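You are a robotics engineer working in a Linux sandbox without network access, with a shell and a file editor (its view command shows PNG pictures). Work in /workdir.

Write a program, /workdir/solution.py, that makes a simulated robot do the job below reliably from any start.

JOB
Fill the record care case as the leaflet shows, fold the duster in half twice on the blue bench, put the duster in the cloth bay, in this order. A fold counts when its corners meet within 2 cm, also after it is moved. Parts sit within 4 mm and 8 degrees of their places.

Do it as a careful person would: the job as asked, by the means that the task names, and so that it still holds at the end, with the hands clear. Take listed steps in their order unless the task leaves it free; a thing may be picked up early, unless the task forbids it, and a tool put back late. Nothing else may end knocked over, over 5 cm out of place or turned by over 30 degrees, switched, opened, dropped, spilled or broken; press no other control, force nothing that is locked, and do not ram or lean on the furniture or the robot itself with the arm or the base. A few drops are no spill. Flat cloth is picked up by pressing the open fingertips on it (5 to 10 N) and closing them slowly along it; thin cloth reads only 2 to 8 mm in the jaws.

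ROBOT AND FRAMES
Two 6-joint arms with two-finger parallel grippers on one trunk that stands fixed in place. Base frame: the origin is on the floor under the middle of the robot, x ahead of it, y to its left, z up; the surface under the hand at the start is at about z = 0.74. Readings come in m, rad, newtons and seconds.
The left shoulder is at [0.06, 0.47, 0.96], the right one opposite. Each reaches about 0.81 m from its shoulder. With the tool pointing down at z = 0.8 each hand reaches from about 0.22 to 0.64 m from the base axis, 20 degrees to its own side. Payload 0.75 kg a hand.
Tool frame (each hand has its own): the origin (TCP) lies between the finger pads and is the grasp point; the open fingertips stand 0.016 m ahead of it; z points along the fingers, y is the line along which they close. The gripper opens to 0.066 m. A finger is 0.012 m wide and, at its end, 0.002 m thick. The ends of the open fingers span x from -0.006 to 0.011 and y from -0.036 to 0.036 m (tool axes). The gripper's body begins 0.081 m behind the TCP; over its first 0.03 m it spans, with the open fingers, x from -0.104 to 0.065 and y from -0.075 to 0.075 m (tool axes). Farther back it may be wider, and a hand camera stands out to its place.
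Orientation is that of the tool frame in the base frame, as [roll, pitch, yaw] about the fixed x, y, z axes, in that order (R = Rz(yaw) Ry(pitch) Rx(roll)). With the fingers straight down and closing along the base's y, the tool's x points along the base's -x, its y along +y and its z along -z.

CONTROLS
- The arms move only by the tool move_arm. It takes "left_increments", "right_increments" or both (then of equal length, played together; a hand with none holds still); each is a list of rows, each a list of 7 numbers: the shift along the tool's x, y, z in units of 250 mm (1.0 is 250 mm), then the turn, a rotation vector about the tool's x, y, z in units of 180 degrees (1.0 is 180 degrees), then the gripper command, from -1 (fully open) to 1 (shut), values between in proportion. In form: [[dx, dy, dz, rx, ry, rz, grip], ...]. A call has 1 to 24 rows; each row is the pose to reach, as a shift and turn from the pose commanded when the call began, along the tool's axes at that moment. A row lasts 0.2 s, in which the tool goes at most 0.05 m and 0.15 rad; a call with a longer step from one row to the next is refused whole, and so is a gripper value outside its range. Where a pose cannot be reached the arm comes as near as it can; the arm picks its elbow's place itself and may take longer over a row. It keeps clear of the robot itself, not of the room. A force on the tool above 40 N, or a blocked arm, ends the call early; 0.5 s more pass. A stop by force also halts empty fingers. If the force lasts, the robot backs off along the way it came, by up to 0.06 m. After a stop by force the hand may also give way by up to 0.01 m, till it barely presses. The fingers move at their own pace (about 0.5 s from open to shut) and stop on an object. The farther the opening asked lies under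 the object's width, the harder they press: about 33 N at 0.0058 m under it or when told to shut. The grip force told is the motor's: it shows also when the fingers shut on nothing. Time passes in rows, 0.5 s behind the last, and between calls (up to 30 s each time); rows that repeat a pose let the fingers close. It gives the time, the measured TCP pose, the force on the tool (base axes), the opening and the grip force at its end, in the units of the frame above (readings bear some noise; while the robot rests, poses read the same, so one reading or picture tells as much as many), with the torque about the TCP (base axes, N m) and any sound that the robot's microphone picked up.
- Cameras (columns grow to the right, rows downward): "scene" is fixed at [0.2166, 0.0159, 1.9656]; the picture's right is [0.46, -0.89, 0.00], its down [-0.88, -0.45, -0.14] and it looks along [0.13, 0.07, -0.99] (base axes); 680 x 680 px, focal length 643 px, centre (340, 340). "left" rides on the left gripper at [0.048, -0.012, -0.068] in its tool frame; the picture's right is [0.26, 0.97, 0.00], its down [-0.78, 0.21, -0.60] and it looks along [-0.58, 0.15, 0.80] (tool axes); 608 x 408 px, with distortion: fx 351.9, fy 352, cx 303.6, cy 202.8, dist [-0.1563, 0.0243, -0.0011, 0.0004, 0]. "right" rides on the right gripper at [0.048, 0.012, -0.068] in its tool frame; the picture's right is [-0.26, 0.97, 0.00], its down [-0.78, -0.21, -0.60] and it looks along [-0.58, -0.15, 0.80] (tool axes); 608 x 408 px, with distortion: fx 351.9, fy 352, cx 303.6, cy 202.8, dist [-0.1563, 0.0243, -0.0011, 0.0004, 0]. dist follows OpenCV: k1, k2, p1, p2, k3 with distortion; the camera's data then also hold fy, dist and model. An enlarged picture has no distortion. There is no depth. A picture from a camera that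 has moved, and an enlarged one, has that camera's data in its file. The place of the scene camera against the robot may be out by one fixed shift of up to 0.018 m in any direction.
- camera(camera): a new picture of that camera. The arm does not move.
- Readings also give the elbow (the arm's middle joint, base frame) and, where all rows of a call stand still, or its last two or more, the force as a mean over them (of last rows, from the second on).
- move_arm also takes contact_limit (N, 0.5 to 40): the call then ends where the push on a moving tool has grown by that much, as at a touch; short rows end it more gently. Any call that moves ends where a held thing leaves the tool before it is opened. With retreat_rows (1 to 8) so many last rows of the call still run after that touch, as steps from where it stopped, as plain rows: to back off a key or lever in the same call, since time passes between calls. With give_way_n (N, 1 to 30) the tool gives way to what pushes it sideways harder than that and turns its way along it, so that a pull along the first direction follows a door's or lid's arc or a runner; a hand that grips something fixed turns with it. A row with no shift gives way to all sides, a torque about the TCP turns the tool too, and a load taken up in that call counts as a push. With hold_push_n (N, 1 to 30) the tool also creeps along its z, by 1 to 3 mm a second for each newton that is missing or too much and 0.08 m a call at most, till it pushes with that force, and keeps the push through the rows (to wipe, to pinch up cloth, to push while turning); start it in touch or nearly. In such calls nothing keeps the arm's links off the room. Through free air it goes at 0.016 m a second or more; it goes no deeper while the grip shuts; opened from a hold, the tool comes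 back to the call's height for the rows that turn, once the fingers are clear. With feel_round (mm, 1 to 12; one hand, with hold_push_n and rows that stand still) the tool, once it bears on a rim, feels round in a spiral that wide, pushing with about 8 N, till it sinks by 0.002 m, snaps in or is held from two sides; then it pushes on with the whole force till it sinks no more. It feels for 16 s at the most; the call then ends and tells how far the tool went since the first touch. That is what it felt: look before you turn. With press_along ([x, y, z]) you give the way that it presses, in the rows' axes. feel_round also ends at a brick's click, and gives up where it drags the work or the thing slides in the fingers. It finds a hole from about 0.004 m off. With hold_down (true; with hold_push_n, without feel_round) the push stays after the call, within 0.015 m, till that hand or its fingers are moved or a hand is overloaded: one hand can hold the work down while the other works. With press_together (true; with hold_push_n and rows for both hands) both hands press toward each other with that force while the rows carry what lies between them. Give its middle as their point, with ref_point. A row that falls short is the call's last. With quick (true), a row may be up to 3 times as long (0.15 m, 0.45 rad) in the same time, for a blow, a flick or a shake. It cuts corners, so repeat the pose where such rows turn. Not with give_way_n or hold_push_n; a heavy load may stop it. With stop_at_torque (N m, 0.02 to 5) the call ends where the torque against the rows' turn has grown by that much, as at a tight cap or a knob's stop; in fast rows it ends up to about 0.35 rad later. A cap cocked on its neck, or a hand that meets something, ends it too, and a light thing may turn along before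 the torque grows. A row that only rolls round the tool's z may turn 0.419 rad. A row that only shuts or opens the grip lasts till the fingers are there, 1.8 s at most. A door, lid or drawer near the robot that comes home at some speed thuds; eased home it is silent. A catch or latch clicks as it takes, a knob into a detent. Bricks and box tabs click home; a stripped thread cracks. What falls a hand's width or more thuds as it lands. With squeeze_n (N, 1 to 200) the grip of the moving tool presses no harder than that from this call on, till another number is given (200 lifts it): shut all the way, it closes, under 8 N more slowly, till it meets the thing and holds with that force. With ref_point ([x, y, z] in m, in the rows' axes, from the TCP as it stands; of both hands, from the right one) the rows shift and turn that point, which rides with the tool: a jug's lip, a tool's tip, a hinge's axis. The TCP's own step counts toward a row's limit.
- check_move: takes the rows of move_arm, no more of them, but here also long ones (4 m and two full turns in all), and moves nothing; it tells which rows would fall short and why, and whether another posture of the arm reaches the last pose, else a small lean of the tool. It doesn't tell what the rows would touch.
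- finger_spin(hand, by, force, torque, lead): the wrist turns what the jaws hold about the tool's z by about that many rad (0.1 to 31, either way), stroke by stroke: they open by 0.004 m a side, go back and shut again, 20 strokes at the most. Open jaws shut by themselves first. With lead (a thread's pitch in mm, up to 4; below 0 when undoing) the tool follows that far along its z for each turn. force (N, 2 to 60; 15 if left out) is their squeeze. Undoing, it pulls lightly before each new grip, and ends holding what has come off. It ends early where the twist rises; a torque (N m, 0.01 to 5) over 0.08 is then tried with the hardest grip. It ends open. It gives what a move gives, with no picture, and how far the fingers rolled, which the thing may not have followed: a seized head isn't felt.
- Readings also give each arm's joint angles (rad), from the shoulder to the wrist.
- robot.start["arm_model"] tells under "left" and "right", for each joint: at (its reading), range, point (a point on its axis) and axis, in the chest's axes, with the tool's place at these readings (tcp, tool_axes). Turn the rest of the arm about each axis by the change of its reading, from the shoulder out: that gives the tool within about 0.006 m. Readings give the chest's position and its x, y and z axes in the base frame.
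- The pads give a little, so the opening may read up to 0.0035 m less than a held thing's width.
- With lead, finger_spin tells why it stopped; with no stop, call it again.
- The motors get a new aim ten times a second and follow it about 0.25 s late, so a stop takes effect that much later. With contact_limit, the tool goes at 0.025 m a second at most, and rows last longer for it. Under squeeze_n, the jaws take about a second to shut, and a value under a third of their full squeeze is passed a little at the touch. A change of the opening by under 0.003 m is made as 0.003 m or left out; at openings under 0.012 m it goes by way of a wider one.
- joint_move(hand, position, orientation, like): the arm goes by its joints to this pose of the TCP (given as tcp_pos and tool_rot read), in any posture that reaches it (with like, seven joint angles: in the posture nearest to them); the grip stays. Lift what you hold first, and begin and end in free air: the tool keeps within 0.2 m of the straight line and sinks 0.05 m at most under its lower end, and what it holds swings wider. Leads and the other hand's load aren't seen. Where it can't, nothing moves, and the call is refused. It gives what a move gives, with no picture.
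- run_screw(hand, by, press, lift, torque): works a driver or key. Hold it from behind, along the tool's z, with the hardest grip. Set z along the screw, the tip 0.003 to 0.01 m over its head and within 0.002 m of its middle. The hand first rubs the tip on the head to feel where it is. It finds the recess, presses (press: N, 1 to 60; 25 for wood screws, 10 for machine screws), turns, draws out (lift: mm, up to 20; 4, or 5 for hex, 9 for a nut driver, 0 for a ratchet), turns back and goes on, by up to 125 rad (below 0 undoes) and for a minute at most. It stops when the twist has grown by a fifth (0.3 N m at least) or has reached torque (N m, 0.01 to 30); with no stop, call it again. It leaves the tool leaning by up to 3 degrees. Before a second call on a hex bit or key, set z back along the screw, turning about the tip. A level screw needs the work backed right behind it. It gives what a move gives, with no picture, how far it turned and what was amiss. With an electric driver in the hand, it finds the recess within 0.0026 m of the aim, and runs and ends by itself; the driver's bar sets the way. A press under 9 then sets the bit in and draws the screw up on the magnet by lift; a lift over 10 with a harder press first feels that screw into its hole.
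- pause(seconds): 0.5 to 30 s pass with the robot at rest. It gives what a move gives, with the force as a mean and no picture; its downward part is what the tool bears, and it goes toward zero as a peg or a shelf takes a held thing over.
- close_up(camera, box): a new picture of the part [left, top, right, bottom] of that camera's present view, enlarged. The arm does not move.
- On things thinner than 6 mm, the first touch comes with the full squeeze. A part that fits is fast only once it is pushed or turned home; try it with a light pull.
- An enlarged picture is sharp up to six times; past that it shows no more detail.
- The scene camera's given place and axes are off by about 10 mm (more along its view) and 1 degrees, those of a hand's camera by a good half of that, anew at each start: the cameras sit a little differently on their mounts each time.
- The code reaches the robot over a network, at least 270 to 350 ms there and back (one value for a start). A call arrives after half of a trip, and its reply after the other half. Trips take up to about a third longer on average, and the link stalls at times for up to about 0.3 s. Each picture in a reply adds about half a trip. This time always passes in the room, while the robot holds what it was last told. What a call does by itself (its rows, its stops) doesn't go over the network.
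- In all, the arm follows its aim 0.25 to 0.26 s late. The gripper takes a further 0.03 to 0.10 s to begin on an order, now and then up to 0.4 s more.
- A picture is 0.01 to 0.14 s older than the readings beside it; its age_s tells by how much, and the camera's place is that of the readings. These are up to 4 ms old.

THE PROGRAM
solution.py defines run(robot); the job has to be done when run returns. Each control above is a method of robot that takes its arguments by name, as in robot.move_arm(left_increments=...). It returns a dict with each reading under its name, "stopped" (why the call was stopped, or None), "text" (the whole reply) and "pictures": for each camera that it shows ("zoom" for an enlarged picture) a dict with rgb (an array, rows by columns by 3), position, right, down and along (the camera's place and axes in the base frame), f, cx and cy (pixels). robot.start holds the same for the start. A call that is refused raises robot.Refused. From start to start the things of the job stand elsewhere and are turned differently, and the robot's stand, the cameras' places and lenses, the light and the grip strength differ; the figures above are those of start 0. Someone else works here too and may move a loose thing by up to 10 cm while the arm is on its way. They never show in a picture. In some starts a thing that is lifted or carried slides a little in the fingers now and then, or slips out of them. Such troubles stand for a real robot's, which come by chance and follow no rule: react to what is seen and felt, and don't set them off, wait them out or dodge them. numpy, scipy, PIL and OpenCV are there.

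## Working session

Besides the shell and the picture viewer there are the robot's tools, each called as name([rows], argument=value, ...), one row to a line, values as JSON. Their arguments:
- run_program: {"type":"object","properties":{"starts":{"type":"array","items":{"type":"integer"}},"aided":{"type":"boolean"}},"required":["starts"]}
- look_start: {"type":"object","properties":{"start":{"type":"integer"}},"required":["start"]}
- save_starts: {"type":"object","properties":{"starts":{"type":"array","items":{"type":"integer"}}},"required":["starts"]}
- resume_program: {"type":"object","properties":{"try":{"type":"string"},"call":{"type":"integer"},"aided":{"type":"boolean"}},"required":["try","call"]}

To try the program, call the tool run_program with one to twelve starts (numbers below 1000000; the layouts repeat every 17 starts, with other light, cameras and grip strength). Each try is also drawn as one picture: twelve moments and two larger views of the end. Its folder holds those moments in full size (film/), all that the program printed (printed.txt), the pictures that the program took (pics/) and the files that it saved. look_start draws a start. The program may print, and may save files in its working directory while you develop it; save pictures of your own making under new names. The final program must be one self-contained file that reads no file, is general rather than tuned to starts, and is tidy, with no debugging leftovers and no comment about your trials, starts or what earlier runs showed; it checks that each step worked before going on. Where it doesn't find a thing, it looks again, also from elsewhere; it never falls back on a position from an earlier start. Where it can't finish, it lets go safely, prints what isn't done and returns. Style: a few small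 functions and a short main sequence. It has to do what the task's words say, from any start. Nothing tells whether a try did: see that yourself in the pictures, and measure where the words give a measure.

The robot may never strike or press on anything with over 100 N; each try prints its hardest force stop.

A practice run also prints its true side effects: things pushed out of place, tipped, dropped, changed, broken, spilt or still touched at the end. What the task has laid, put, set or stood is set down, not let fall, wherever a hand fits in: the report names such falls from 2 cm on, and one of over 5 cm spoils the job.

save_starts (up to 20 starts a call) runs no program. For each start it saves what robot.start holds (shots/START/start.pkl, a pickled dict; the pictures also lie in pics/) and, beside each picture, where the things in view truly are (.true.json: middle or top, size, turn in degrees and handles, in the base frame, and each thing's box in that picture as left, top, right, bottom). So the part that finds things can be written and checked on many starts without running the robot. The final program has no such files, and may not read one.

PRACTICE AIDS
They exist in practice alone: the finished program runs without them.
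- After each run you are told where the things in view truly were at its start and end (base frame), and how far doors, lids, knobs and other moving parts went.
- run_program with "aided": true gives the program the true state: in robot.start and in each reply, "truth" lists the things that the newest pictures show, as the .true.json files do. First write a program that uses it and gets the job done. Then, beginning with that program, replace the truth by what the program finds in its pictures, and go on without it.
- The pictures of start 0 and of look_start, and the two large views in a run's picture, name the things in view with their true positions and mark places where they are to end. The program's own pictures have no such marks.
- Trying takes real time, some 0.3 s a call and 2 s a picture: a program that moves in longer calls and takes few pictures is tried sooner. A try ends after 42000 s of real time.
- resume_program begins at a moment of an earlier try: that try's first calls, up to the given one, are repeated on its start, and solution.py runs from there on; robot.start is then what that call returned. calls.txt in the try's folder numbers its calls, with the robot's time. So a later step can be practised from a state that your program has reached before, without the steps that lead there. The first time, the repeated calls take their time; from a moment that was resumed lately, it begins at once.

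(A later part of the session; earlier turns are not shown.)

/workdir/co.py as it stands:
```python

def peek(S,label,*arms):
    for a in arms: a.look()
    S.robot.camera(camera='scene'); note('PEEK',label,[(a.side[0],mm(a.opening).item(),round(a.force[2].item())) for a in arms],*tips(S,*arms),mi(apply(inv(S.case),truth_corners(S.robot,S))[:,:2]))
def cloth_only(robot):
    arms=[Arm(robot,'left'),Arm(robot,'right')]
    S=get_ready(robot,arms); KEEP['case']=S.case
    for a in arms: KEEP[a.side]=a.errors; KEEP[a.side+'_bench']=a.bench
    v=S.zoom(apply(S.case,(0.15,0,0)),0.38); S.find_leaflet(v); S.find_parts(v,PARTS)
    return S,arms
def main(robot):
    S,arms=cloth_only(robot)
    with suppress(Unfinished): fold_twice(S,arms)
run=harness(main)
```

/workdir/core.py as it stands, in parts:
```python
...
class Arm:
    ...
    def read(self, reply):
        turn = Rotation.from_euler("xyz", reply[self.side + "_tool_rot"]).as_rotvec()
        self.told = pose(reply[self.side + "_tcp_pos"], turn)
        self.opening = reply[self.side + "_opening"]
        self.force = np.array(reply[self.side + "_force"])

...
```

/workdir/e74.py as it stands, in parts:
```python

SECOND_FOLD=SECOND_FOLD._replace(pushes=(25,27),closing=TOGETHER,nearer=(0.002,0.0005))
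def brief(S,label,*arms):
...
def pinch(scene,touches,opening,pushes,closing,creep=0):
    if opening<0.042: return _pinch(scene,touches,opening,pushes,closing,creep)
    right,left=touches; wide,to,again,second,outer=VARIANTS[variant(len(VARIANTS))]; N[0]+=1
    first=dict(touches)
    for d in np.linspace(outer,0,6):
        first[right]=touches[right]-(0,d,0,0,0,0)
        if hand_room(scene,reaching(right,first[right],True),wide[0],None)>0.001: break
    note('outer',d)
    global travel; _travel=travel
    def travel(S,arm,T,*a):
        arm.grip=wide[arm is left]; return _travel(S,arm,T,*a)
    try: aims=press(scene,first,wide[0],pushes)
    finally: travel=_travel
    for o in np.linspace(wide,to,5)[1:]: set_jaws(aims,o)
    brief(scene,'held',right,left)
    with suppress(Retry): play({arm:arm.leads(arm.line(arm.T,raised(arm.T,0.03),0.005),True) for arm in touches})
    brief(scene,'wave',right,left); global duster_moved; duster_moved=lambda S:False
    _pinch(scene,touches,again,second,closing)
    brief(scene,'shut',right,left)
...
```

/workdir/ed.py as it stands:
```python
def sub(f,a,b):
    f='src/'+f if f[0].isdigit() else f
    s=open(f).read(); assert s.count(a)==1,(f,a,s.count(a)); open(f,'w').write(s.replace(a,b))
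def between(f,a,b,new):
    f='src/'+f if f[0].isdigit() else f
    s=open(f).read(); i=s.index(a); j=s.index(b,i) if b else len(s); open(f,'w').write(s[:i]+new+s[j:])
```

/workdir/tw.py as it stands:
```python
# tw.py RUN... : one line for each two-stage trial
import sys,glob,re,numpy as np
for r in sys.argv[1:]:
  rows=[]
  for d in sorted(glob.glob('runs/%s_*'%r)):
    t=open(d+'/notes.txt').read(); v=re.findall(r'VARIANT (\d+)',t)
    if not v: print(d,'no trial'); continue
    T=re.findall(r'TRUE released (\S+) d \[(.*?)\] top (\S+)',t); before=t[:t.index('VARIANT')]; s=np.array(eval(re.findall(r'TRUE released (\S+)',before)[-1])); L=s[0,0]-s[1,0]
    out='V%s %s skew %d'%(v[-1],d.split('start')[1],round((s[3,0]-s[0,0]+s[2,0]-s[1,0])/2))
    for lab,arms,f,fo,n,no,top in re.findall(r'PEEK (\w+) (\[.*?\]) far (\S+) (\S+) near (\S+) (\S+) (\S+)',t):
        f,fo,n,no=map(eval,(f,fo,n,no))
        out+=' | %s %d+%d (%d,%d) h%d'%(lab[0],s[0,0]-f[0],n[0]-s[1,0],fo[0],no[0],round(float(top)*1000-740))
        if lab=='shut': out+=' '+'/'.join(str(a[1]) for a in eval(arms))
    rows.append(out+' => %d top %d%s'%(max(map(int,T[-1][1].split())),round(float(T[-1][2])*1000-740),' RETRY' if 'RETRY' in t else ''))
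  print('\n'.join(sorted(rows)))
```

View /workdir/v/a.png

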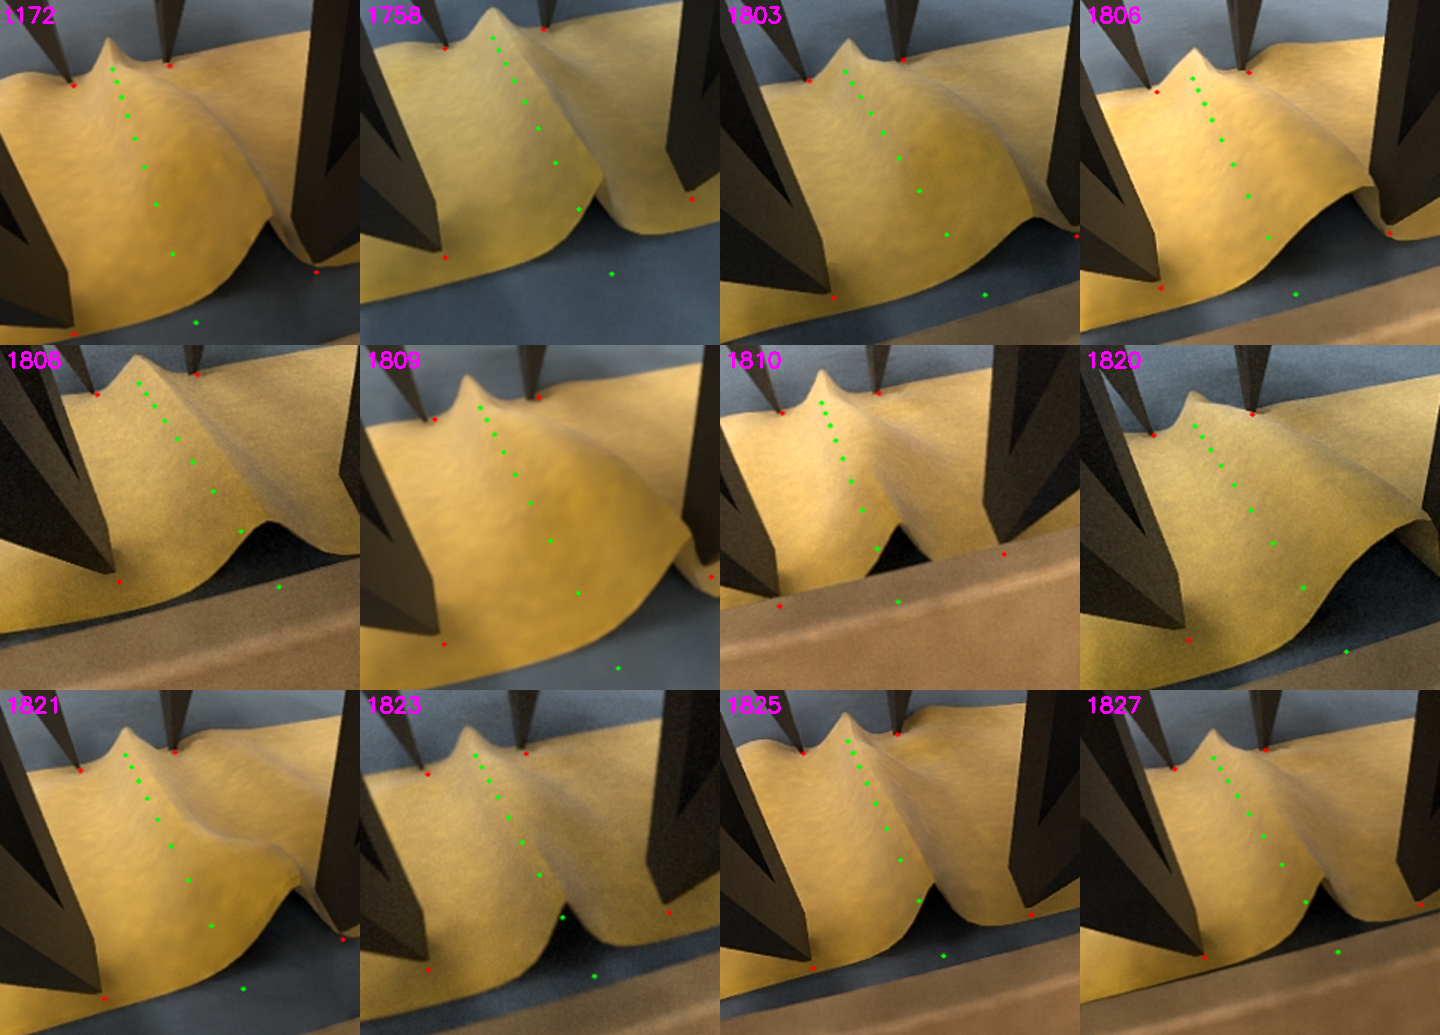

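```bash
cd /workdir && python3 t72.py 160; cp v/a.png v/b.png; python3 t72.py 161
```

```text
1752 finger centre - true middle: R 0.4 L 3.5 R inset 12.2 skew deg -5.2
1753 finger centre - true middle: R -2.6 L 2.6 R inset 9.7 skew deg -2.3
1755 finger centre - true middle: R -1.7 L 1.2 R inset 8.8 skew deg -1.9
1757 finger centre - true middle: R -2.0 L 3.7 R inset 12.0 skew deg -2.3
1759 finger centre - true middle: R 0.6 L 3.9 R inset 10.2 skew deg -3.3
1769 finger centre - true middle: R -1.7 L 2.2 R inset 12.3 skew deg -4.6
1770 finger centre - true middle: R 0.6 L 3.2 R inset 9.3 skew deg -1.7
1772 finger centre - true middle: R -2.4 L 0.1 R inset 10.6 skew deg -3.0
1774 finger centre - true middle: R 1.1 L 3.0 R inset 11.4 skew deg -2.2
1775 finger centre - true middle: R -1.8 L 1.6 R inset 12.7 skew deg -0.9
1776 finger centre - true middle: R -1.0 L 3.7 R inset 10.8 skew deg -2.7
1704 finger centre - true middle: R 1.0 L 1.6 R inset 10.2 skew deg -2.4
t172 finger centre - true middle: R 0.3 L 1.2 R inset 9.4 skew deg -2.6
1753 finger centre - true middle: R -0.9 L 0.5 R inset 10.8 skew deg -2.5
1758 finger centre - true middle: R -1.6 L 0.4 R inset 11.7 skew deg -0.7
1786 finger centre - true middle: R 0.2 L 2.7 R inset 13.1 skew deg -4.6
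1787 finger centre - true middle: R -0.5 L 0.8 R inset 12.3 skew deg -0.6
1789 finger centre - true middle: R -4.8 L -1.0 R inset 12.6 skew deg -1.5
1791 finger centre - true middle: R 2.3 L 2.2 R inset 14.8 skew deg -2.9
1792 finger centre - true middle: R -1.2 L 1.3 R inset 11.0 skew deg -2.2
1793 finger centre - true middle: R 0.6 L 3.7 R inset 10.0 skew deg -3.7
1803 finger centre - true middle: R -1.8 L 1.5 R inset 11.7 skew deg -5.7
1804 finger centre - true middle: R 2.9 L 2.8 R inset 11.5 skew deg -3.0
```

View /workdir/v/a.png

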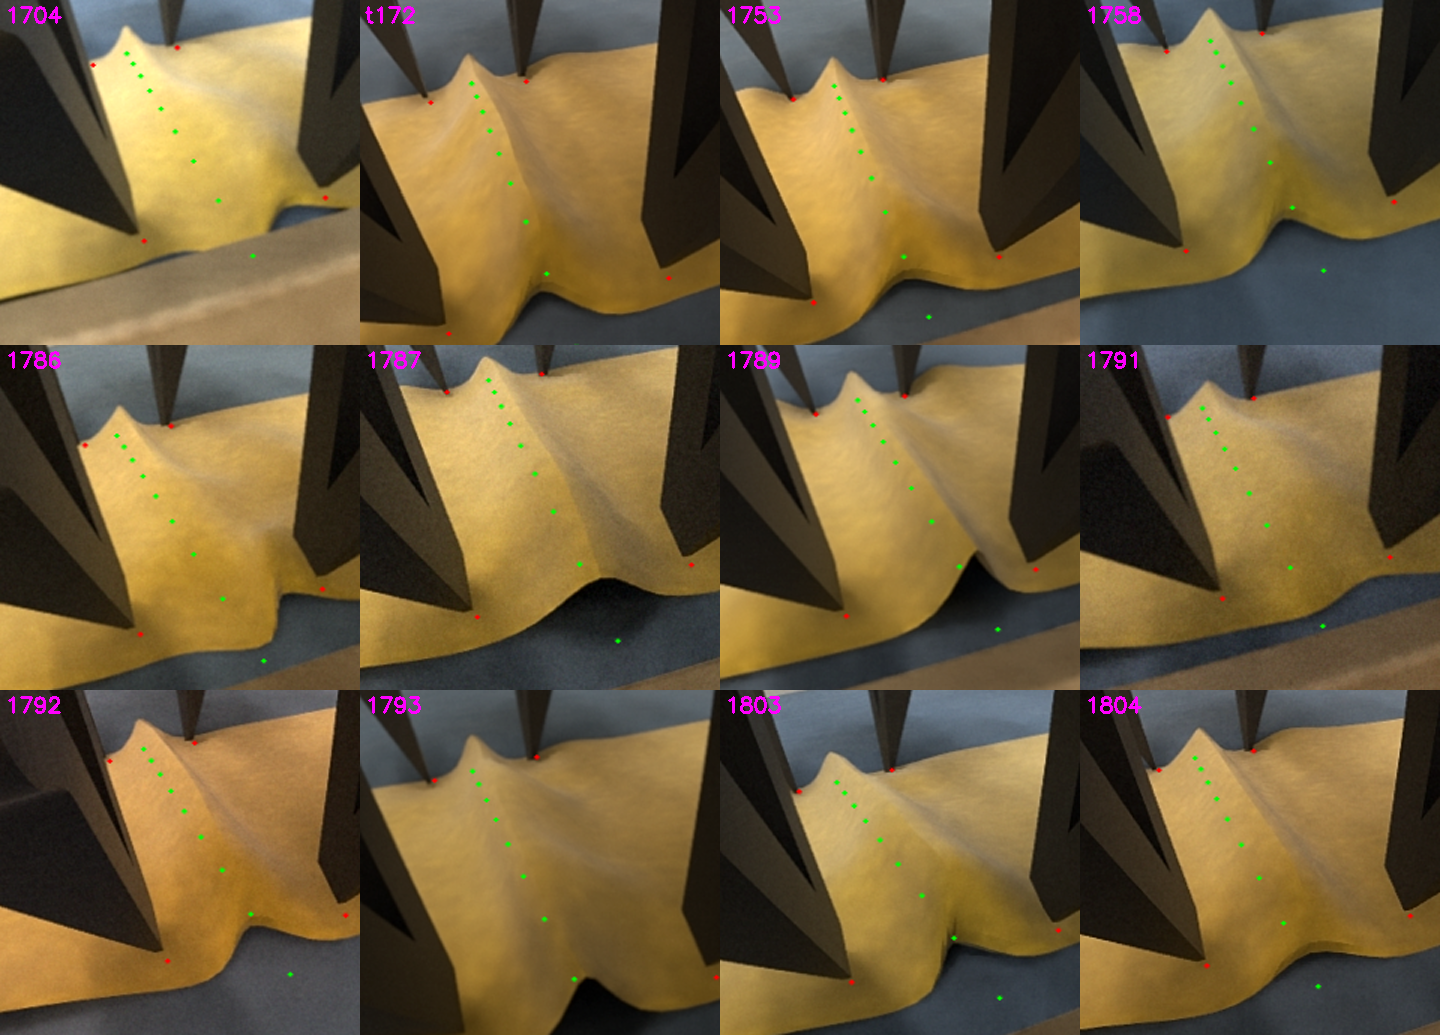

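```bash
cd /workdir; python3 - <<'EOF'
from ed import *
import re
s=open('e74.py').read()
s=re.sub(r'VARIANTS=.*','VARIANTS=[((0.057,0.054),(0.04,0.038),0.032,(22,20),0),((0.057,0.054),(0.04,0.038),0.032,(22,20),0.05)]',s,1)
a=s.index('    first=dict(touches)'); b=s.index('    global travel')
s=s[:a]+'''    touches[right]=touches[right]+(0,0,0,outer,0,0)
    first=dict(touches); first[right]=touches[right]-(0.0035,0,0,0,0,0)
'''+s[b:]
s=s.replace('nearer=(0.002,0.0005)','nearer=(0.002,0.001)')
open('e75.py','w').write(s)
EOF
echo 0 > cache/variant && ./build.sh tr.py trc.py e75.py co.py
```

```text
<stdin>:4: DeprecationWarning: 'count' is passed as positional argument
```

run_program(starts=[1803,1806,1820,1837,1838,1840,1842,1843,1844,1854,1855,1857], aided=true)

```text
start 1803: the program ran to its end; ended at 390 s after 172 calls; force stops 0; side effects: none; picture: runs/163_start1803/film.png
truly, at the start (base frame, m): wash bottle middle [0.651, -0.145, 0.788], turned -109.0 degrees; stylus fluid bottle middle [0.596, -0.24, 0.771], turned -86.0 degrees; stylus brush middle [0.539, -0.373, 0.761], turned -102.0 degrees; record weight middle [0.619, -0.073, 0.762], turned -94.0 degrees; single adapter middle [0.542, -0.129, 0.754], turned -108.0 degrees; bubble level middle [0.643, -0.209, 0.753], turned -93.0 degrees; record brush middle [0.581, 0.018, 0.755], turned -45.0 degrees; spare stylus pod middle [0.547, -0.258, 0.756], turned -78.0 degrees; duster middle [0.47, 0.271, 0.742], its own corners [[0.301, 0.39, 0.741], [0.341, 0.115, 0.741], [0.637, 0.146, 0.741], [0.594, 0.438, 0.741]], 98% lying open; blue bench top [0.625, 0.1, 0.74], turned -90.0 degrees; cloth bay top [0.4, -0.071, 0.746], turned -90.0 degrees; record care case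 middle [0.4, -0.155, 0.755], turned -90.0 degrees
truly, at the end (base frame, m): wash bottle middle [0.651, -0.145, 0.788], turned -109.0 degrees; stylus fluid bottle middle [0.596, -0.24, 0.771], turned -86.0 degrees; stylus brush middle [0.539, -0.373, 0.761], turned -102.0 degrees; record weight middle [0.619, -0.073, 0.762], turned -94.0 degrees; single adapter middle [0.542, -0.129, 0.754], turned -108.0 degrees; bubble level middle [0.643, -0.209, 0.753], turned -93.0 degrees; record brush middle [0.581, 0.018, 0.755], turned -45.0 degrees; spare stylus pod middle [0.547, -0.258, 0.756], turned -78.0 degrees; duster middle [0.345, 0.154, 0.742], its own corners [[0.273, 0.222, 0.741], [0.27, 0.219, 0.744], [0.27, 0.221, 0.742], [0.271, 0.221, 0.741]], 26% lying open; blue bench top [0.625, 0.1, 0.74], turned -90.0 degrees; cloth bay top [0.4, -0.071, 0.746], turned -90.0 degrees

start 1806: the program ran to its end; ended at 409 s after 178 calls; force stops 0; side effects: none; picture: runs/163_start1806/film.png
truly, at the start (base frame, m): wash bottle middle [0.652, -0.155, 0.788], turned -71.0 degrees; stylus fluid bottle middle [0.706, -0.163, 0.771], turned -68.0 degrees; stylus brush middle [0.587, -0.321, 0.761], turned -76.0 degrees; record weight middle [0.635, -0.062, 0.762], turned -55.0 degrees; single adapter middle [0.554, -0.172, 0.754], turned -95.0 degrees; bubble level middle [0.549, -0.273, 0.753], turned -105.0 degrees; record brush middle [0.542, -0.004, 0.755], turned -98.0 degrees; spare stylus pod middle [0.63, -0.255, 0.756], turned -56.0 degrees; duster middle [0.47, 0.271, 0.742], its own corners [[0.301, 0.39, 0.741], [0.341, 0.115, 0.741], [0.637, 0.146, 0.741], [0.594, 0.438, 0.741]], 98% lying open; blue bench top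 [0.625, 0.1, 0.74], turned -90.0 degrees; cloth bay top [0.4, -0.071, 0.746], turned -90.0 degrees; record care case middle [0.4, -0.155, 0.755], turned -90.0 degrees
truly, at the end (base frame, m): wash bottle middle [0.652, -0.155, 0.788], turned -71.0 degrees; stylus fluid bottle middle [0.706, -0.163, 0.771], turned -68.0 degrees; stylus brush middle [0.587, -0.321, 0.761], turned -76.0 degrees; record weight middle [0.635, -0.062, 0.762], turned -55.0 degrees; single adapter middle [0.554, -0.172, 0.754], turned -95.0 degrees; bubble level middle [0.549, -0.273, 0.753], turned -105.0 degrees; record brush middle [0.542, -0.004, 0.755], turned -98.0 degrees; spare stylus pod middle [0.63, -0.255, 0.756], turned -56.0 degrees; duster middle [0.341, 0.154, 0.742], its own corners [[0.269, 0.22, 0.741], [0.266, 0.22, 0.743], [0.265, 0.222, 0.742], [0.266, 0.219, 0.741]], 26% lying open; blue bench top [0.625, 0.1, 0.74], turned -90.0 degrees; cloth bay top [0.4, -0.071, 0.746], turned -90.0 degrees

start 1820: the program ran to its end; ended at 400 s after 176 calls; force stops 0; side effects: none; picture: runs/163_start1820/film.png
truly, at the start (base frame, m): wash bottle middle [0.651, -0.145, 0.788], turned -109.0 degrees; stylus fluid bottle middle [0.596, -0.24, 0.771], turned -86.0 degrees; stylus brush middle [0.539, -0.373, 0.761], turned -102.0 degrees; record weight middle [0.619, -0.073, 0.762], turned -94.0 degrees; single adapter middle [0.542, -0.129, 0.754], turned -108.0 degrees; bubble level middle [0.643, -0.209, 0.753], turned -93.0 degrees; record brush middle [0.581, 0.018, 0.755], turned -45.0 degrees; spare stylus pod middle [0.547, -0.258, 0.756], turned -78.0 degrees; duster middle [0.47, 0.271, 0.742], its own corners [[0.301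, 0.39, 0.741], [0.341, 0.115, 0.741], [0.637, 0.146, 0.741], [0.594, 0.438, 0.741]], 98% lying open; blue bench top [0.625, 0.1, 0.74], turned -90.0 degrees; cloth bay top [0.4, -0.071, 0.746], turned -90.0 degrees; record care case middle [0.4, -0.155, 0.755], turned -90.0 degrees
truly, at the end (base frame, m): wash bottle middle [0.651, -0.145, 0.788], turned -109.0 degrees; stylus fluid bottle middle [0.596, -0.24, 0.771], turned -86.0 degrees; stylus brush middle [0.539, -0.373, 0.761], turned -102.0 degrees; record weight middle [0.619, -0.073, 0.762], turned -94.0 degrees; single adapter middle [0.542, -0.129, 0.754], turned -108.0 degrees; bubble level middle [0.643, -0.209, 0.753], turned -93.0 degrees; record brush middle [0.581, 0.018, 0.755], turned -45.0 degrees; spare stylus pod middle [0.547, -0.258, 0.756], turned -78.0 degrees; duster middle [0.345, 0.154, 0.744], its own corners [[0.275, 0.219, 0.741], [0.284, 0.231, 0.743], [0.272, 0.226, 0.742], [0.271, 0.219, 0.742]], 26% lying open; blue bench top [0.625, 0.1, 0.74], turned -90.0 degrees; cloth bay top [0.4, -0.071, 0.746], turned -90.0 degrees

start 1837: the program ran to its end; ended at 388 s after 172 calls; force stops 0; side effects: none; picture: runs/163_start1837/film.png
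truly, at the start (base frame, m): wash bottle middle [0.651, -0.145, 0.788], turned -109.0 degrees; stylus fluid bottle middle [0.597, -0.24, 0.771], turned -86.0 degrees; stylus brush middle [0.54, -0.373, 0.761], turned -102.0 degrees; record weight middle [0.619, -0.072, 0.762], turned -94.0 degrees; single adapter middle [0.542, -0.129, 0.754], turned -108.0 degrees; bubble level middle [0.643, -0.209, 0.753], turned -93.0 degrees; record brush middle [0.581, 0.018, 0.755], turned -45.0 degrees; spare stylus pod middle [0.547, -0.257, 0.756], turned -78.0 degrees; duster middle [0.47, 0.271, 0.742], its own corners [[0.301, 0.39, 0.741], [0.341, 0.115, 0.741], [0.637, 0.146, 0.741], [0.594, 0.439, 0.741]], 98% lying open; blue bench top [0.625, 0.1, 0.74], turned -90.0 degrees; cloth bay top [0.4, -0.071, 0.746], turned -90.0 degrees; record care case middle [0.4, -0.155, 0.755], turned -90.0 degrees
truly, at the end (base frame, m): wash bottle middle [0.651, -0.145, 0.788], turned -109.0 degrees; stylus fluid bottle middle [0.597, -0.24, 0.771], turned -86.0 degrees; stylus brush middle [0.54, -0.373, 0.761], turned -102.0 degrees; record weight middle [0.619, -0.072, 0.762], turned -94.0 degrees; single adapter middle [0.542, -0.129, 0.754], turned -108.0 degrees; bubble level middle [0.643, -0.209, 0.753], turned -93.0 degrees; record brush middle [0.581, 0.018, 0.755], turned -45.0 degrees; spare stylus pod middle [0.547, -0.257, 0.756], turned -78.0 degrees; duster middle [0.346, 0.147, 0.744], its own corners [[0.272, 0.203, 0.741], [0.269, 0.212, 0.743], [0.267, 0.213, 0.741], [0.267, 0.203, 0.742]], 26% lying open; blue bench top [0.625, 0.1, 0.74], turned -90.0 degrees; cloth bay top [0.4, -0.071, 0.746], turned -90.0 degrees

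start 1838: the program ran to its end; ended at 411 s after 178 calls; force stops 0; side effects: none; picture: runs/163_start1838/film.png
truly, at the start (base frame, m): wash bottle middle [0.595, -0.103, 0.788], turned -98.0 degrees; stylus fluid bottle middle [0.651, -0.128, 0.771], turned -69.0 degrees; stylus brush middle [0.581, -0.349, 0.761], turned -61.0 degrees; record weight middle [0.64, -0.028, 0.762], turned -97.0 degrees; single adapter middle [0.561, -0.18, 0.754], turned -74.0 degrees; bubble level middle [0.638, -0.187, 0.753], turned -108.0 degrees; record brush middle [0.568, 0.007, 0.755], turned -88.0 degrees; spare stylus pod middle [0.586, -0.261, 0.756], turned -70.0 degrees; duster middle [0.47, 0.271, 0.742], its own corners [[0.301, 0.39, 0.741], [0.341, 0.115, 0.741], [0.637, 0.146, 0.741], [0.594, 0.438, 0.741]], 98% lying open; blue bench top [0.625, 0.1, 0.74], turned -90.0 degrees; cloth bay top [0.4, -0.071, 0.746], turned -90.0 degrees
truly, at the end (base frame, m): wash bottle middle [0.595, -0.103, 0.788], turned -98.0 degrees; stylus fluid bottle middle [0.651, -0.128, 0.771], turned -69.0 degrees; stylus brush middle [0.581, -0.349, 0.761], turned -61.0 degrees; record weight middle [0.64, -0.028, 0.762], turned -97.0 degrees; single adapter middle [0.561, -0.18, 0.754], turned -74.0 degrees; bubble level middle [0.638, -0.187, 0.753], turned -108.0 degrees; record brush middle [0.568, 0.007, 0.755], turned -88.0 degrees; spare stylus pod middle [0.586, -0.261, 0.756], turned -70.0 degrees; duster middle [0.343, 0.158, 0.742], its own corners [[0.277, 0.233, 0.741], [0.274, 0.228, 0.743], [0.273, 0.23, 0.742], [0.274, 0.231, 0.741]], 26% lying open; blue bench top [0.625, 0.1, 0.74], turned -90.0 degrees; cloth bay top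 [0.4, -0.071, 0.746], turned -90.0 degrees

start 1840: the program ran to its end; ended at 382 s after 178 calls; force stops 0; side effects: none; picture: runs/163_start1840/film.png
truly, at the start (base frame, m): wash bottle middle [0.652, -0.155, 0.788], turned -71.0 degrees; stylus fluid bottle middle [0.707, -0.162, 0.771], turned -68.0 degrees; stylus brush middle [0.587, -0.321, 0.761], turned -76.0 degrees; record weight middle [0.635, -0.061, 0.762], turned -55.0 degrees; single adapter middle [0.554, -0.172, 0.754], turned -95.0 degrees; bubble level middle [0.549, -0.273, 0.753], turned -105.0 degrees; record brush middle [0.542, -0.004, 0.755], turned -98.0 degrees; spare stylus pod middle [0.631, -0.255, 0.756], turned -56.0 degrees; duster middle [0.47, 0.271, 0.742], its own corners [[0.301, 0.39, 0.741], [0.341, 0.115, 0.741], [0.637, 0.146, 0.741], [0.594, 0.439, 0.741]], 98% lying open; blue bench top [0.625, 0.1, 0.74], turned -90.0 degrees; cloth bay top [0.4, -0.071, 0.746], turned -90.0 degrees; record care case middle [0.4, -0.155, 0.755], turned -90.0 degrees
truly, at the end (base frame, m): wash bottle middle [0.652, -0.155, 0.788], turned -71.0 degrees; stylus fluid bottle middle [0.707, -0.162, 0.771], turned -68.0 degrees; stylus brush middle [0.587, -0.321, 0.761], turned -76.0 degrees; record weight middle [0.635, -0.061, 0.762], turned -55.0 degrees; single adapter middle [0.554, -0.172, 0.754], turned -95.0 degrees; bubble level middle [0.549, -0.273, 0.753], turned -105.0 degrees; record brush middle [0.542, -0.004, 0.755], turned -98.0 degrees; spare stylus pod middle [0.631, -0.255, 0.756], turned -56.0 degrees; duster middle [0.335, 0.142, 0.744], its own corners [[0.27, 0.223, 0.741], [0.283, 0.228, 0.741], [0.233, 0.17,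 0.738], [0.229, 0.148, 0.736]], 31% lying open; blue bench top [0.625, 0.1, 0.74], turned -90.0 degrees; cloth bay top [0.4, -0.071, 0.746], turned -90.0 degrees

start 1842: the program ran to its end; ended at 416 s after 174 calls; force stops 0; side effects: none; picture: runs/163_start1842/film.png
truly, at the start (base frame, m): wash bottle middle [0.654, -0.119, 0.788], turned -104.0 degrees; stylus fluid bottle middle [0.691, -0.204, 0.771], turned -108.0 degrees; stylus brush middle [0.551, -0.305, 0.761], turned -102.0 degrees; record weight middle [0.633, -0.049, 0.762], turned -87.0 degrees; single adapter middle [0.566, -0.147, 0.754], turned -69.0 degrees; bubble level middle [0.608, -0.239, 0.753], turned -111.0 degrees; record brush middle [0.545, -0.042, 0.755], turned -100.0 degrees; spare stylus pod middle [0.548, -0.225, 0.756], turned -54.0 degrees; duster middle [0.47, 0.271, 0.742], its own corners [[0.301, 0.39, 0.741], [0.341, 0.115, 0.741], [0.637, 0.146, 0.741], [0.594, 0.438, 0.741]], 98% lying open; blue bench top [0.625, 0.1, 0.74], turned -90.0 degrees; cloth bay top [0.4, -0.071, 0.746], turned -90.0 degrees; record care case middle [0.4, -0.155, 0.755], turned -90.0 degrees
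truly, at the end (base frame, m): wash bottle middle [0.654, -0.119, 0.788], turned -104.0 degrees; stylus fluid bottle middle [0.691, -0.204, 0.771], turned -108.0 degrees; stylus brush middle [0.551, -0.305, 0.761], turned -102.0 degrees; record weight middle [0.633, -0.049, 0.762], turned -87.0 degrees; single adapter middle [0.566, -0.147, 0.754], turned -69.0 degrees; bubble level middle [0.608, -0.239, 0.753], turned -111.0 degrees; record brush middle [0.545, -0.042, 0.755], turned -100.0 degrees; spare stylus pod middle [0.548, -0.225, 0.756], turned -54.0 degrees; duster middle [0.344, 0.154, 0.742], its own corners [[0.275, 0.226, 0.741], [0.271, 0.221, 0.743], [0.271, 0.222, 0.742], [0.272, 0.224, 0.741]], 27% lying open; blue bench top [0.625, 0.1, 0.74], turned -90.0 degrees; cloth bay top [0.4, -0.071, 0.746], turned -90.0 degrees

start 1843: the program ran to its end; ended at 411 s after 177 calls; force stops 0; side effects: none; picture: runs/163_start1843/film.png
truly, at the start (base frame, m): wash bottle middle [0.683, -0.301, 0.788], turned -70.0 degrees; stylus fluid bottle middle [0.623, -0.301, 0.771], turned -59.0 degrees; stylus brush middle [0.65, -0.492, 0.761], turned -99.0 degrees; record weight middle [0.635, -0.212, 0.762], turned -78.0 degrees; single adapter middle [0.541, -0.311, 0.754], turned -95.0 degrees; bubble level middle [0.613, -0.451, 0.753], turned -89.0 degrees; record brush middle [0.543, -0.22, 0.755], turned -88.0 degrees; spare stylus pod middle [0.684, -0.413, 0.756], turned -61.0 degrees; duster middle [0.47, 0.071, 0.742], its own corners [[0.301, 0.19, 0.741], [0.341, -0.085, 0.741], [0.637, -0.054, 0.741], [0.594, 0.238, 0.741]], 98% lying open; blue bench top [0.625, -0.1, 0.74], turned -90.0 degrees; cloth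 bay top [0.4, -0.271, 0.746], turned -90.0 degrees; record care case middle [0.4, -0.355, 0.755], turned -90.0 degrees
truly, at the end (base frame, m): wash bottle middle [0.683, -0.301, 0.788], turned -70.0 degrees; stylus fluid bottle middle [0.623, -0.301, 0.771], turned -59.0 degrees; stylus brush middle [0.65, -0.492, 0.761], turned -99.0 degrees; record weight middle [0.635, -0.212, 0.762], turned -78.0 degrees; single adapter middle [0.541, -0.311, 0.754], turned -95.0 degrees; bubble level middle [0.613, -0.451, 0.753], turned -89.0 degrees; record brush middle [0.543, -0.22, 0.755], turned -88.0 degrees; spare stylus pod middle [0.684, -0.413, 0.756], turned -61.0 degrees; duster middle [0.345, 0.143, 0.742], its own corners [[0.275, 0.211, 0.741], [0.27, 0.21, 0.743], [0.268, 0.21, 0.742], [0.268, 0.205, 0.741]], 27% lying open; blue bench top [0.625, -0.1, 0.74], turned -90.0 degrees; cloth bay top [0.4, -0.271, 0.746], turned -90.0 degrees; record care case middle [0.4, -0.355, 0.755], turned -90.0 degrees

start 1844: the program ran to its end; ended at 396 s after 173 calls; force stops 0; side effects: none; picture: runs/163_start1844/film.png
truly, at the start (base frame, m): wash bottle middle [0.616, -0.142, 0.788], turned -70.0 degrees; stylus fluid bottle middle [0.6, -0.244, 0.771], turned -57.0 degrees; stylus brush middle [0.507, -0.371, 0.761], turned -93.0 degrees; record weight middle [0.55, -0.088, 0.762], turned -85.0 degrees; single adapter middle [0.551, -0.167, 0.754], turned -82.0 degrees; bubble level middle [0.548, -0.248, 0.753], turned -85.0 degrees; record brush middle [0.567, 0.009, 0.755], turned -91.0 degrees; spare stylus pod middle [0.62, -0.322, 0.756], turned -108.0 degrees; duster middle [0.47, 0.271, 0.742], its own corners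 [[0.301, 0.39, 0.741], [0.341, 0.115, 0.741], [0.637, 0.146, 0.741], [0.594, 0.438, 0.741]], 98% lying open; blue bench top [0.625, 0.1, 0.74], turned -90.0 degrees; cloth bay top [0.4, -0.071, 0.746], turned -90.0 degrees; record care case middle [0.4, -0.155, 0.755], turned -90.0 degrees
truly, at the end (base frame, m): wash bottle middle [0.616, -0.142, 0.788], turned -70.0 degrees; stylus fluid bottle middle [0.6, -0.244, 0.771], turned -57.0 degrees; stylus brush middle [0.507, -0.371, 0.761], turned -93.0 degrees; record weight middle [0.55, -0.088, 0.762], turned -85.0 degrees; single adapter middle [0.551, -0.167, 0.754], turned -82.0 degrees; bubble level middle [0.548, -0.248, 0.753], turned -85.0 degrees; record brush middle [0.567, 0.009, 0.755], turned -91.0 degrees; spare stylus pod middle [0.62, -0.322, 0.756], turned -108.0 degrees; duster middle [0.339, 0.155, 0.742], its own corners [[0.268, 0.224, 0.741], [0.265, 0.22, 0.743], [0.266, 0.222, 0.742], [0.267, 0.223, 0.741]], 26% lying open; blue bench top [0.625, 0.1, 0.74], turned -90.0 degrees; cloth bay top [0.4, -0.071, 0.746], turned -90.0 degrees

start 1854: the program ran to its end; ended at 393 s after 177 calls; force stops 0; side effects: none; picture: runs/163_start1854/film.png
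truly, at the start (base frame, m): wash bottle middle [0.651, -0.145, 0.788], turned -109.0 degrees; stylus fluid bottle middle [0.597, -0.24, 0.771], turned -86.0 degrees; stylus brush middle [0.54, -0.373, 0.761], turned -102.0 degrees; record weight middle [0.619, -0.072, 0.762], turned -94.0 degrees; single adapter middle [0.542, -0.129, 0.754], turned -108.0 degrees; bubble level middle [0.643, -0.209, 0.753], turned -93.0 degrees; record brush middle [0.581, 0.018, 0.755], turned -45.0 degrees; spare stylus pod middle [0.547, -0.257, 0.756], turned -78.0 degrees; duster middle [0.47, 0.271, 0.742], its own corners [[0.301, 0.39, 0.741], [0.341, 0.115, 0.741], [0.637, 0.146, 0.741], [0.594, 0.439, 0.741]], 98% lying open; blue bench top [0.625, 0.1, 0.74], turned -90.0 degrees; cloth bay top [0.4, -0.071, 0.746], turned -90.0 degrees; record care case middle [0.4, -0.155, 0.755], turned -90.0 degrees; leaflet middle [0.796, -0.077, 0.873], turned -91.0 degrees
truly, at the end (base frame, m): wash bottle middle [0.651, -0.145, 0.788], turned -109.0 degrees; stylus fluid bottle middle [0.597, -0.24, 0.771], turned -86.0 degrees; stylus brush middle [0.54, -0.373, 0.761], turned -102.0 degrees; record weight middle [0.619, -0.072, 0.762], turned -94.0 degrees; single adapter middle [0.542, -0.129, 0.754], turned -108.0 degrees; bubble level middle [0.643, -0.209, 0.753], turned -93.0 degrees; record brush middle [0.581, 0.018, 0.755], turned -45.0 degrees; spare stylus pod middle [0.547, -0.257, 0.756], turned -78.0 degrees; duster middle [0.35, 0.146, 0.743], its own corners [[0.276, 0.203, 0.741], [0.27, 0.211, 0.742], [0.269, 0.214, 0.741], [0.27, 0.199, 0.741]], 26% lying open; blue bench top [0.625, 0.1, 0.74], turned -90.0 degrees; cloth bay top [0.4, -0.071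, 0.746], turned -90.0 degrees

start 1855: the program ran to its end; ended at 384 s after 172 calls; force stops 0; side effects: none; picture: runs/163_start1855/film.png
truly, at the start (base frame, m): wash bottle middle [0.595, -0.103, 0.788], turned -98.0 degrees; stylus fluid bottle middle [0.651, -0.128, 0.771], turned -69.0 degrees; stylus brush middle [0.581, -0.349, 0.761], turned -61.0 degrees; record weight middle [0.64, -0.028, 0.762], turned -97.0 degrees; single adapter middle [0.561, -0.18, 0.754], turned -74.0 degrees; bubble level middle [0.638, -0.187, 0.753], turned -108.0 degrees; record brush middle [0.568, 0.007, 0.755], turned -88.0 degrees; spare stylus pod middle [0.586, -0.261, 0.756], turned -70.0 degrees; duster middle [0.47, 0.271, 0.742], its own corners [[0.301, 0.39, 0.741], [0.341, 0.115, 0.741], [0.637, 0.146, 0.741], [0.594, 0.438, 0.741]], 98% lying open; blue bench top [0.625, 0.1, 0.74], turned -90.0 degrees; cloth bay top [0.4, -0.071, 0.746], turned -90.0 degrees; record care case middle [0.4, -0.155, 0.755], turned -90.0 degrees
truly, at the end (base frame, m): wash bottle middle [0.595, -0.103, 0.788], turned -98.0 degrees; stylus fluid bottle middle [0.651, -0.128, 0.771], turned -69.0 degrees; stylus brush middle [0.581, -0.349, 0.761], turned -61.0 degrees; record weight middle [0.64, -0.028, 0.762], turned -97.0 degrees; single adapter middle [0.561, -0.18, 0.754], turned -74.0 degrees; bubble level middle [0.638, -0.187, 0.753], turned -108.0 degrees; record brush middle [0.568, 0.007, 0.755], turned -88.0 degrees; spare stylus pod middle [0.586, -0.261, 0.756], turned -70.0 degrees; duster middle [0.347, 0.15, 0.742], its own corners [[0.278, 0.217, 0.741], [0.273, 0.218, 0.743], [0.272, 0.22, 0.742], [0.273, 0.214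, 0.741]], 26% lying open; blue bench top [0.625, 0.1, 0.74], turned -90.0 degrees; cloth bay top [0.4, -0.071, 0.746], turned -90.0 degrees

start 1857: the program ran to its end; ended at 408 s after 173 calls; force stops 0; side effects: none; picture: runs/163_start1857/film.png
truly, at the start (base frame, m): wash bottle middle [0.652, -0.155, 0.788], turned -71.0 degrees; stylus fluid bottle middle [0.707, -0.162, 0.771], turned -68.0 degrees; stylus brush middle [0.587, -0.321, 0.761], turned -76.0 degrees; record weight middle [0.635, -0.061, 0.762], turned -55.0 degrees; single adapter middle [0.554, -0.172, 0.754], turned -95.0 degrees; bubble level middle [0.549, -0.273, 0.753], turned -105.0 degrees; record brush middle [0.542, -0.004, 0.755], turned -98.0 degrees; spare stylus pod middle [0.631, -0.255, 0.756], turned -56.0 degrees; duster middle [0.47, 0.271, 0.742], its own corners [[0.301, 0.39, 0.741], [0.341, 0.115, 0.741], [0.637, 0.146, 0.741], [0.594, 0.439, 0.741]], 98% lying open; blue bench top [0.625, 0.1, 0.74], turned -90.0 degrees; cloth bay top [0.4, -0.071, 0.746], turned -90.0 degrees; record care case middle [0.4, -0.155, 0.755], turned -90.0 degrees
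truly, at the end (base frame, m): wash bottle middle [0.652, -0.155, 0.788], turned -71.0 degrees; stylus fluid bottle middle [0.707, -0.162, 0.771], turned -68.0 degrees; stylus brush middle [0.587, -0.321, 0.761], turned -76.0 degrees; record weight middle [0.635, -0.061, 0.762], turned -55.0 degrees; single adapter middle [0.554, -0.172, 0.754], turned -95.0 degrees; bubble level middle [0.549, -0.273, 0.753], turned -105.0 degrees; record brush middle [0.542, -0.004, 0.755], turned -98.0 degrees; spare stylus pod middle [0.631, -0.255, 0.756], turned -56.0 degrees; duster middle [0.343, 0.156, 0.742], its own corners [[0.275, 0.228, 0.741], [0.285, 0.234, 0.743], [0.273, 0.228, 0.742], [0.273, 0.226, 0.741]], 27% lying open; blue bench top [0.625, 0.1, 0.74], turned -90.0 degrees; cloth bay top [0.4, -0.071, 0.746], turned -90.0 degrees
```

```bash
cd /workdir; python3 tw.py 163; python3 t72.py 163
```

```text
V0 1820 skew 0 | h 7+8 (-1,-2) h17 | w 8+8 (0,-2) h19 | s 15+38 (0,-19) h28 2.4/3.4 => 18 top 16
V0 1837 skew 0 | h 8+11 (1,-1) h18 | w 8+10 (2,0) h19 | s 17+22 (2,-2) h26 2.4/3.2 => 11 top 17
V0 1838 skew 0 | h 7+11 (-1,-2) h17 | w 8+11 (-1,-1) h20 | s 15+25 (-1,-4) h25 4.2/2.9 => 6 top 12
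V0 1843 skew -2 | h 8+8 (0,-1) h17 | w 9+8 (-1,-1) h19 | s 17+17 (0,-2) h26 2.0/2.7 => 9 top 14
V0 1844 skew -2 | h 9+8 (-1,-2) h18 | w 8+8 (-2,-2) h19 | s 17+17 (1,-1) h22 3.7/3.3 => 5 top 11
V0 1855 skew 0 | h 11+11 (2,-2) h17 | w 10+10 (1,-2) h19 | s 19+22 (5,-2) h23 4.1/2.9 => 7 top 15
V1 1803 skew 0 | h 10+14 (2,-4) h18 | w 9+14 (2,-5) h18 | s 16+21 (1,-2) h24 2.1/3.4 => 5 top 12
V1 1806 skew 0 | h 6+10 (-1,-1) h18 | w 9+9 (-1,-1) h20 | s 16+20 (0,-4) h28 2.3/3.6 => 5 top 14
V1 1840 skew 2 | h 7+11 (2,0) h17 | w 8+11 (2,0) h18 | s 17+24 (6,1) h26 4.1/9.6 => 97 top 24
V1 1842 skew 0 | h 8+10 (2,0) h17 | w 8+10 (2,0) h19 | s 14+23 (1,-4) h27 4.4/3.4 => 7 top 12
V1 1854 skew 2 | h 8+9 (2,1) h17 | w 8+9 (2,1) h20 | s 19+18 (4,-1) h25 2.4/3.2 => 15 top 18
V1 1857 skew -2 | h 7+7 (-1,-2) h18 | w 9+7 (-1,-2) h20 | s 15+33 (-1,-14) h26 4.1/3.1 => 15 top 14
1803 finger centre - true middle: R -5.2 L 1.7 R inset 12.9 skew deg -2.8
1806 finger centre - true middle: R -3.9 L 1.5 R inset 10.8 skew deg 0.2
1820 finger centre - true middle: R -2.6 L 0.2 R inset 10.0 skew deg -4.8
1837 finger centre - true middle: R -3.6 L 2.2 R inset 11.5 skew deg -4.1
1838 finger centre - true middle: R -6.0 L 2.3 R inset 11.8 skew deg -1.2
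1840 finger centre - true middle: R -7.7 L -0.3 R inset 12.1 skew deg 1.1
1842 finger centre - true middle: R -3.4 L 0.8 R inset 12.6 skew deg 0.5
1843 finger centre - true middle: R -5.1 L -0.3 R inset 10.3 skew deg -0.2
1844 finger centre - true middle: R -4.4 L 0.8 R inset 11.0 skew deg -2.0
1854 finger centre - true middle: R -3.5 L 1.8 R inset 11.1 skew deg -2.5
1855 finger centre - true middle: R -4.3 L 0.2 R inset 10.3 skew deg -1.4
1857 finger centre - true middle: R -6.2 L -0.5 R inset 11.9 skew deg -0.9
```

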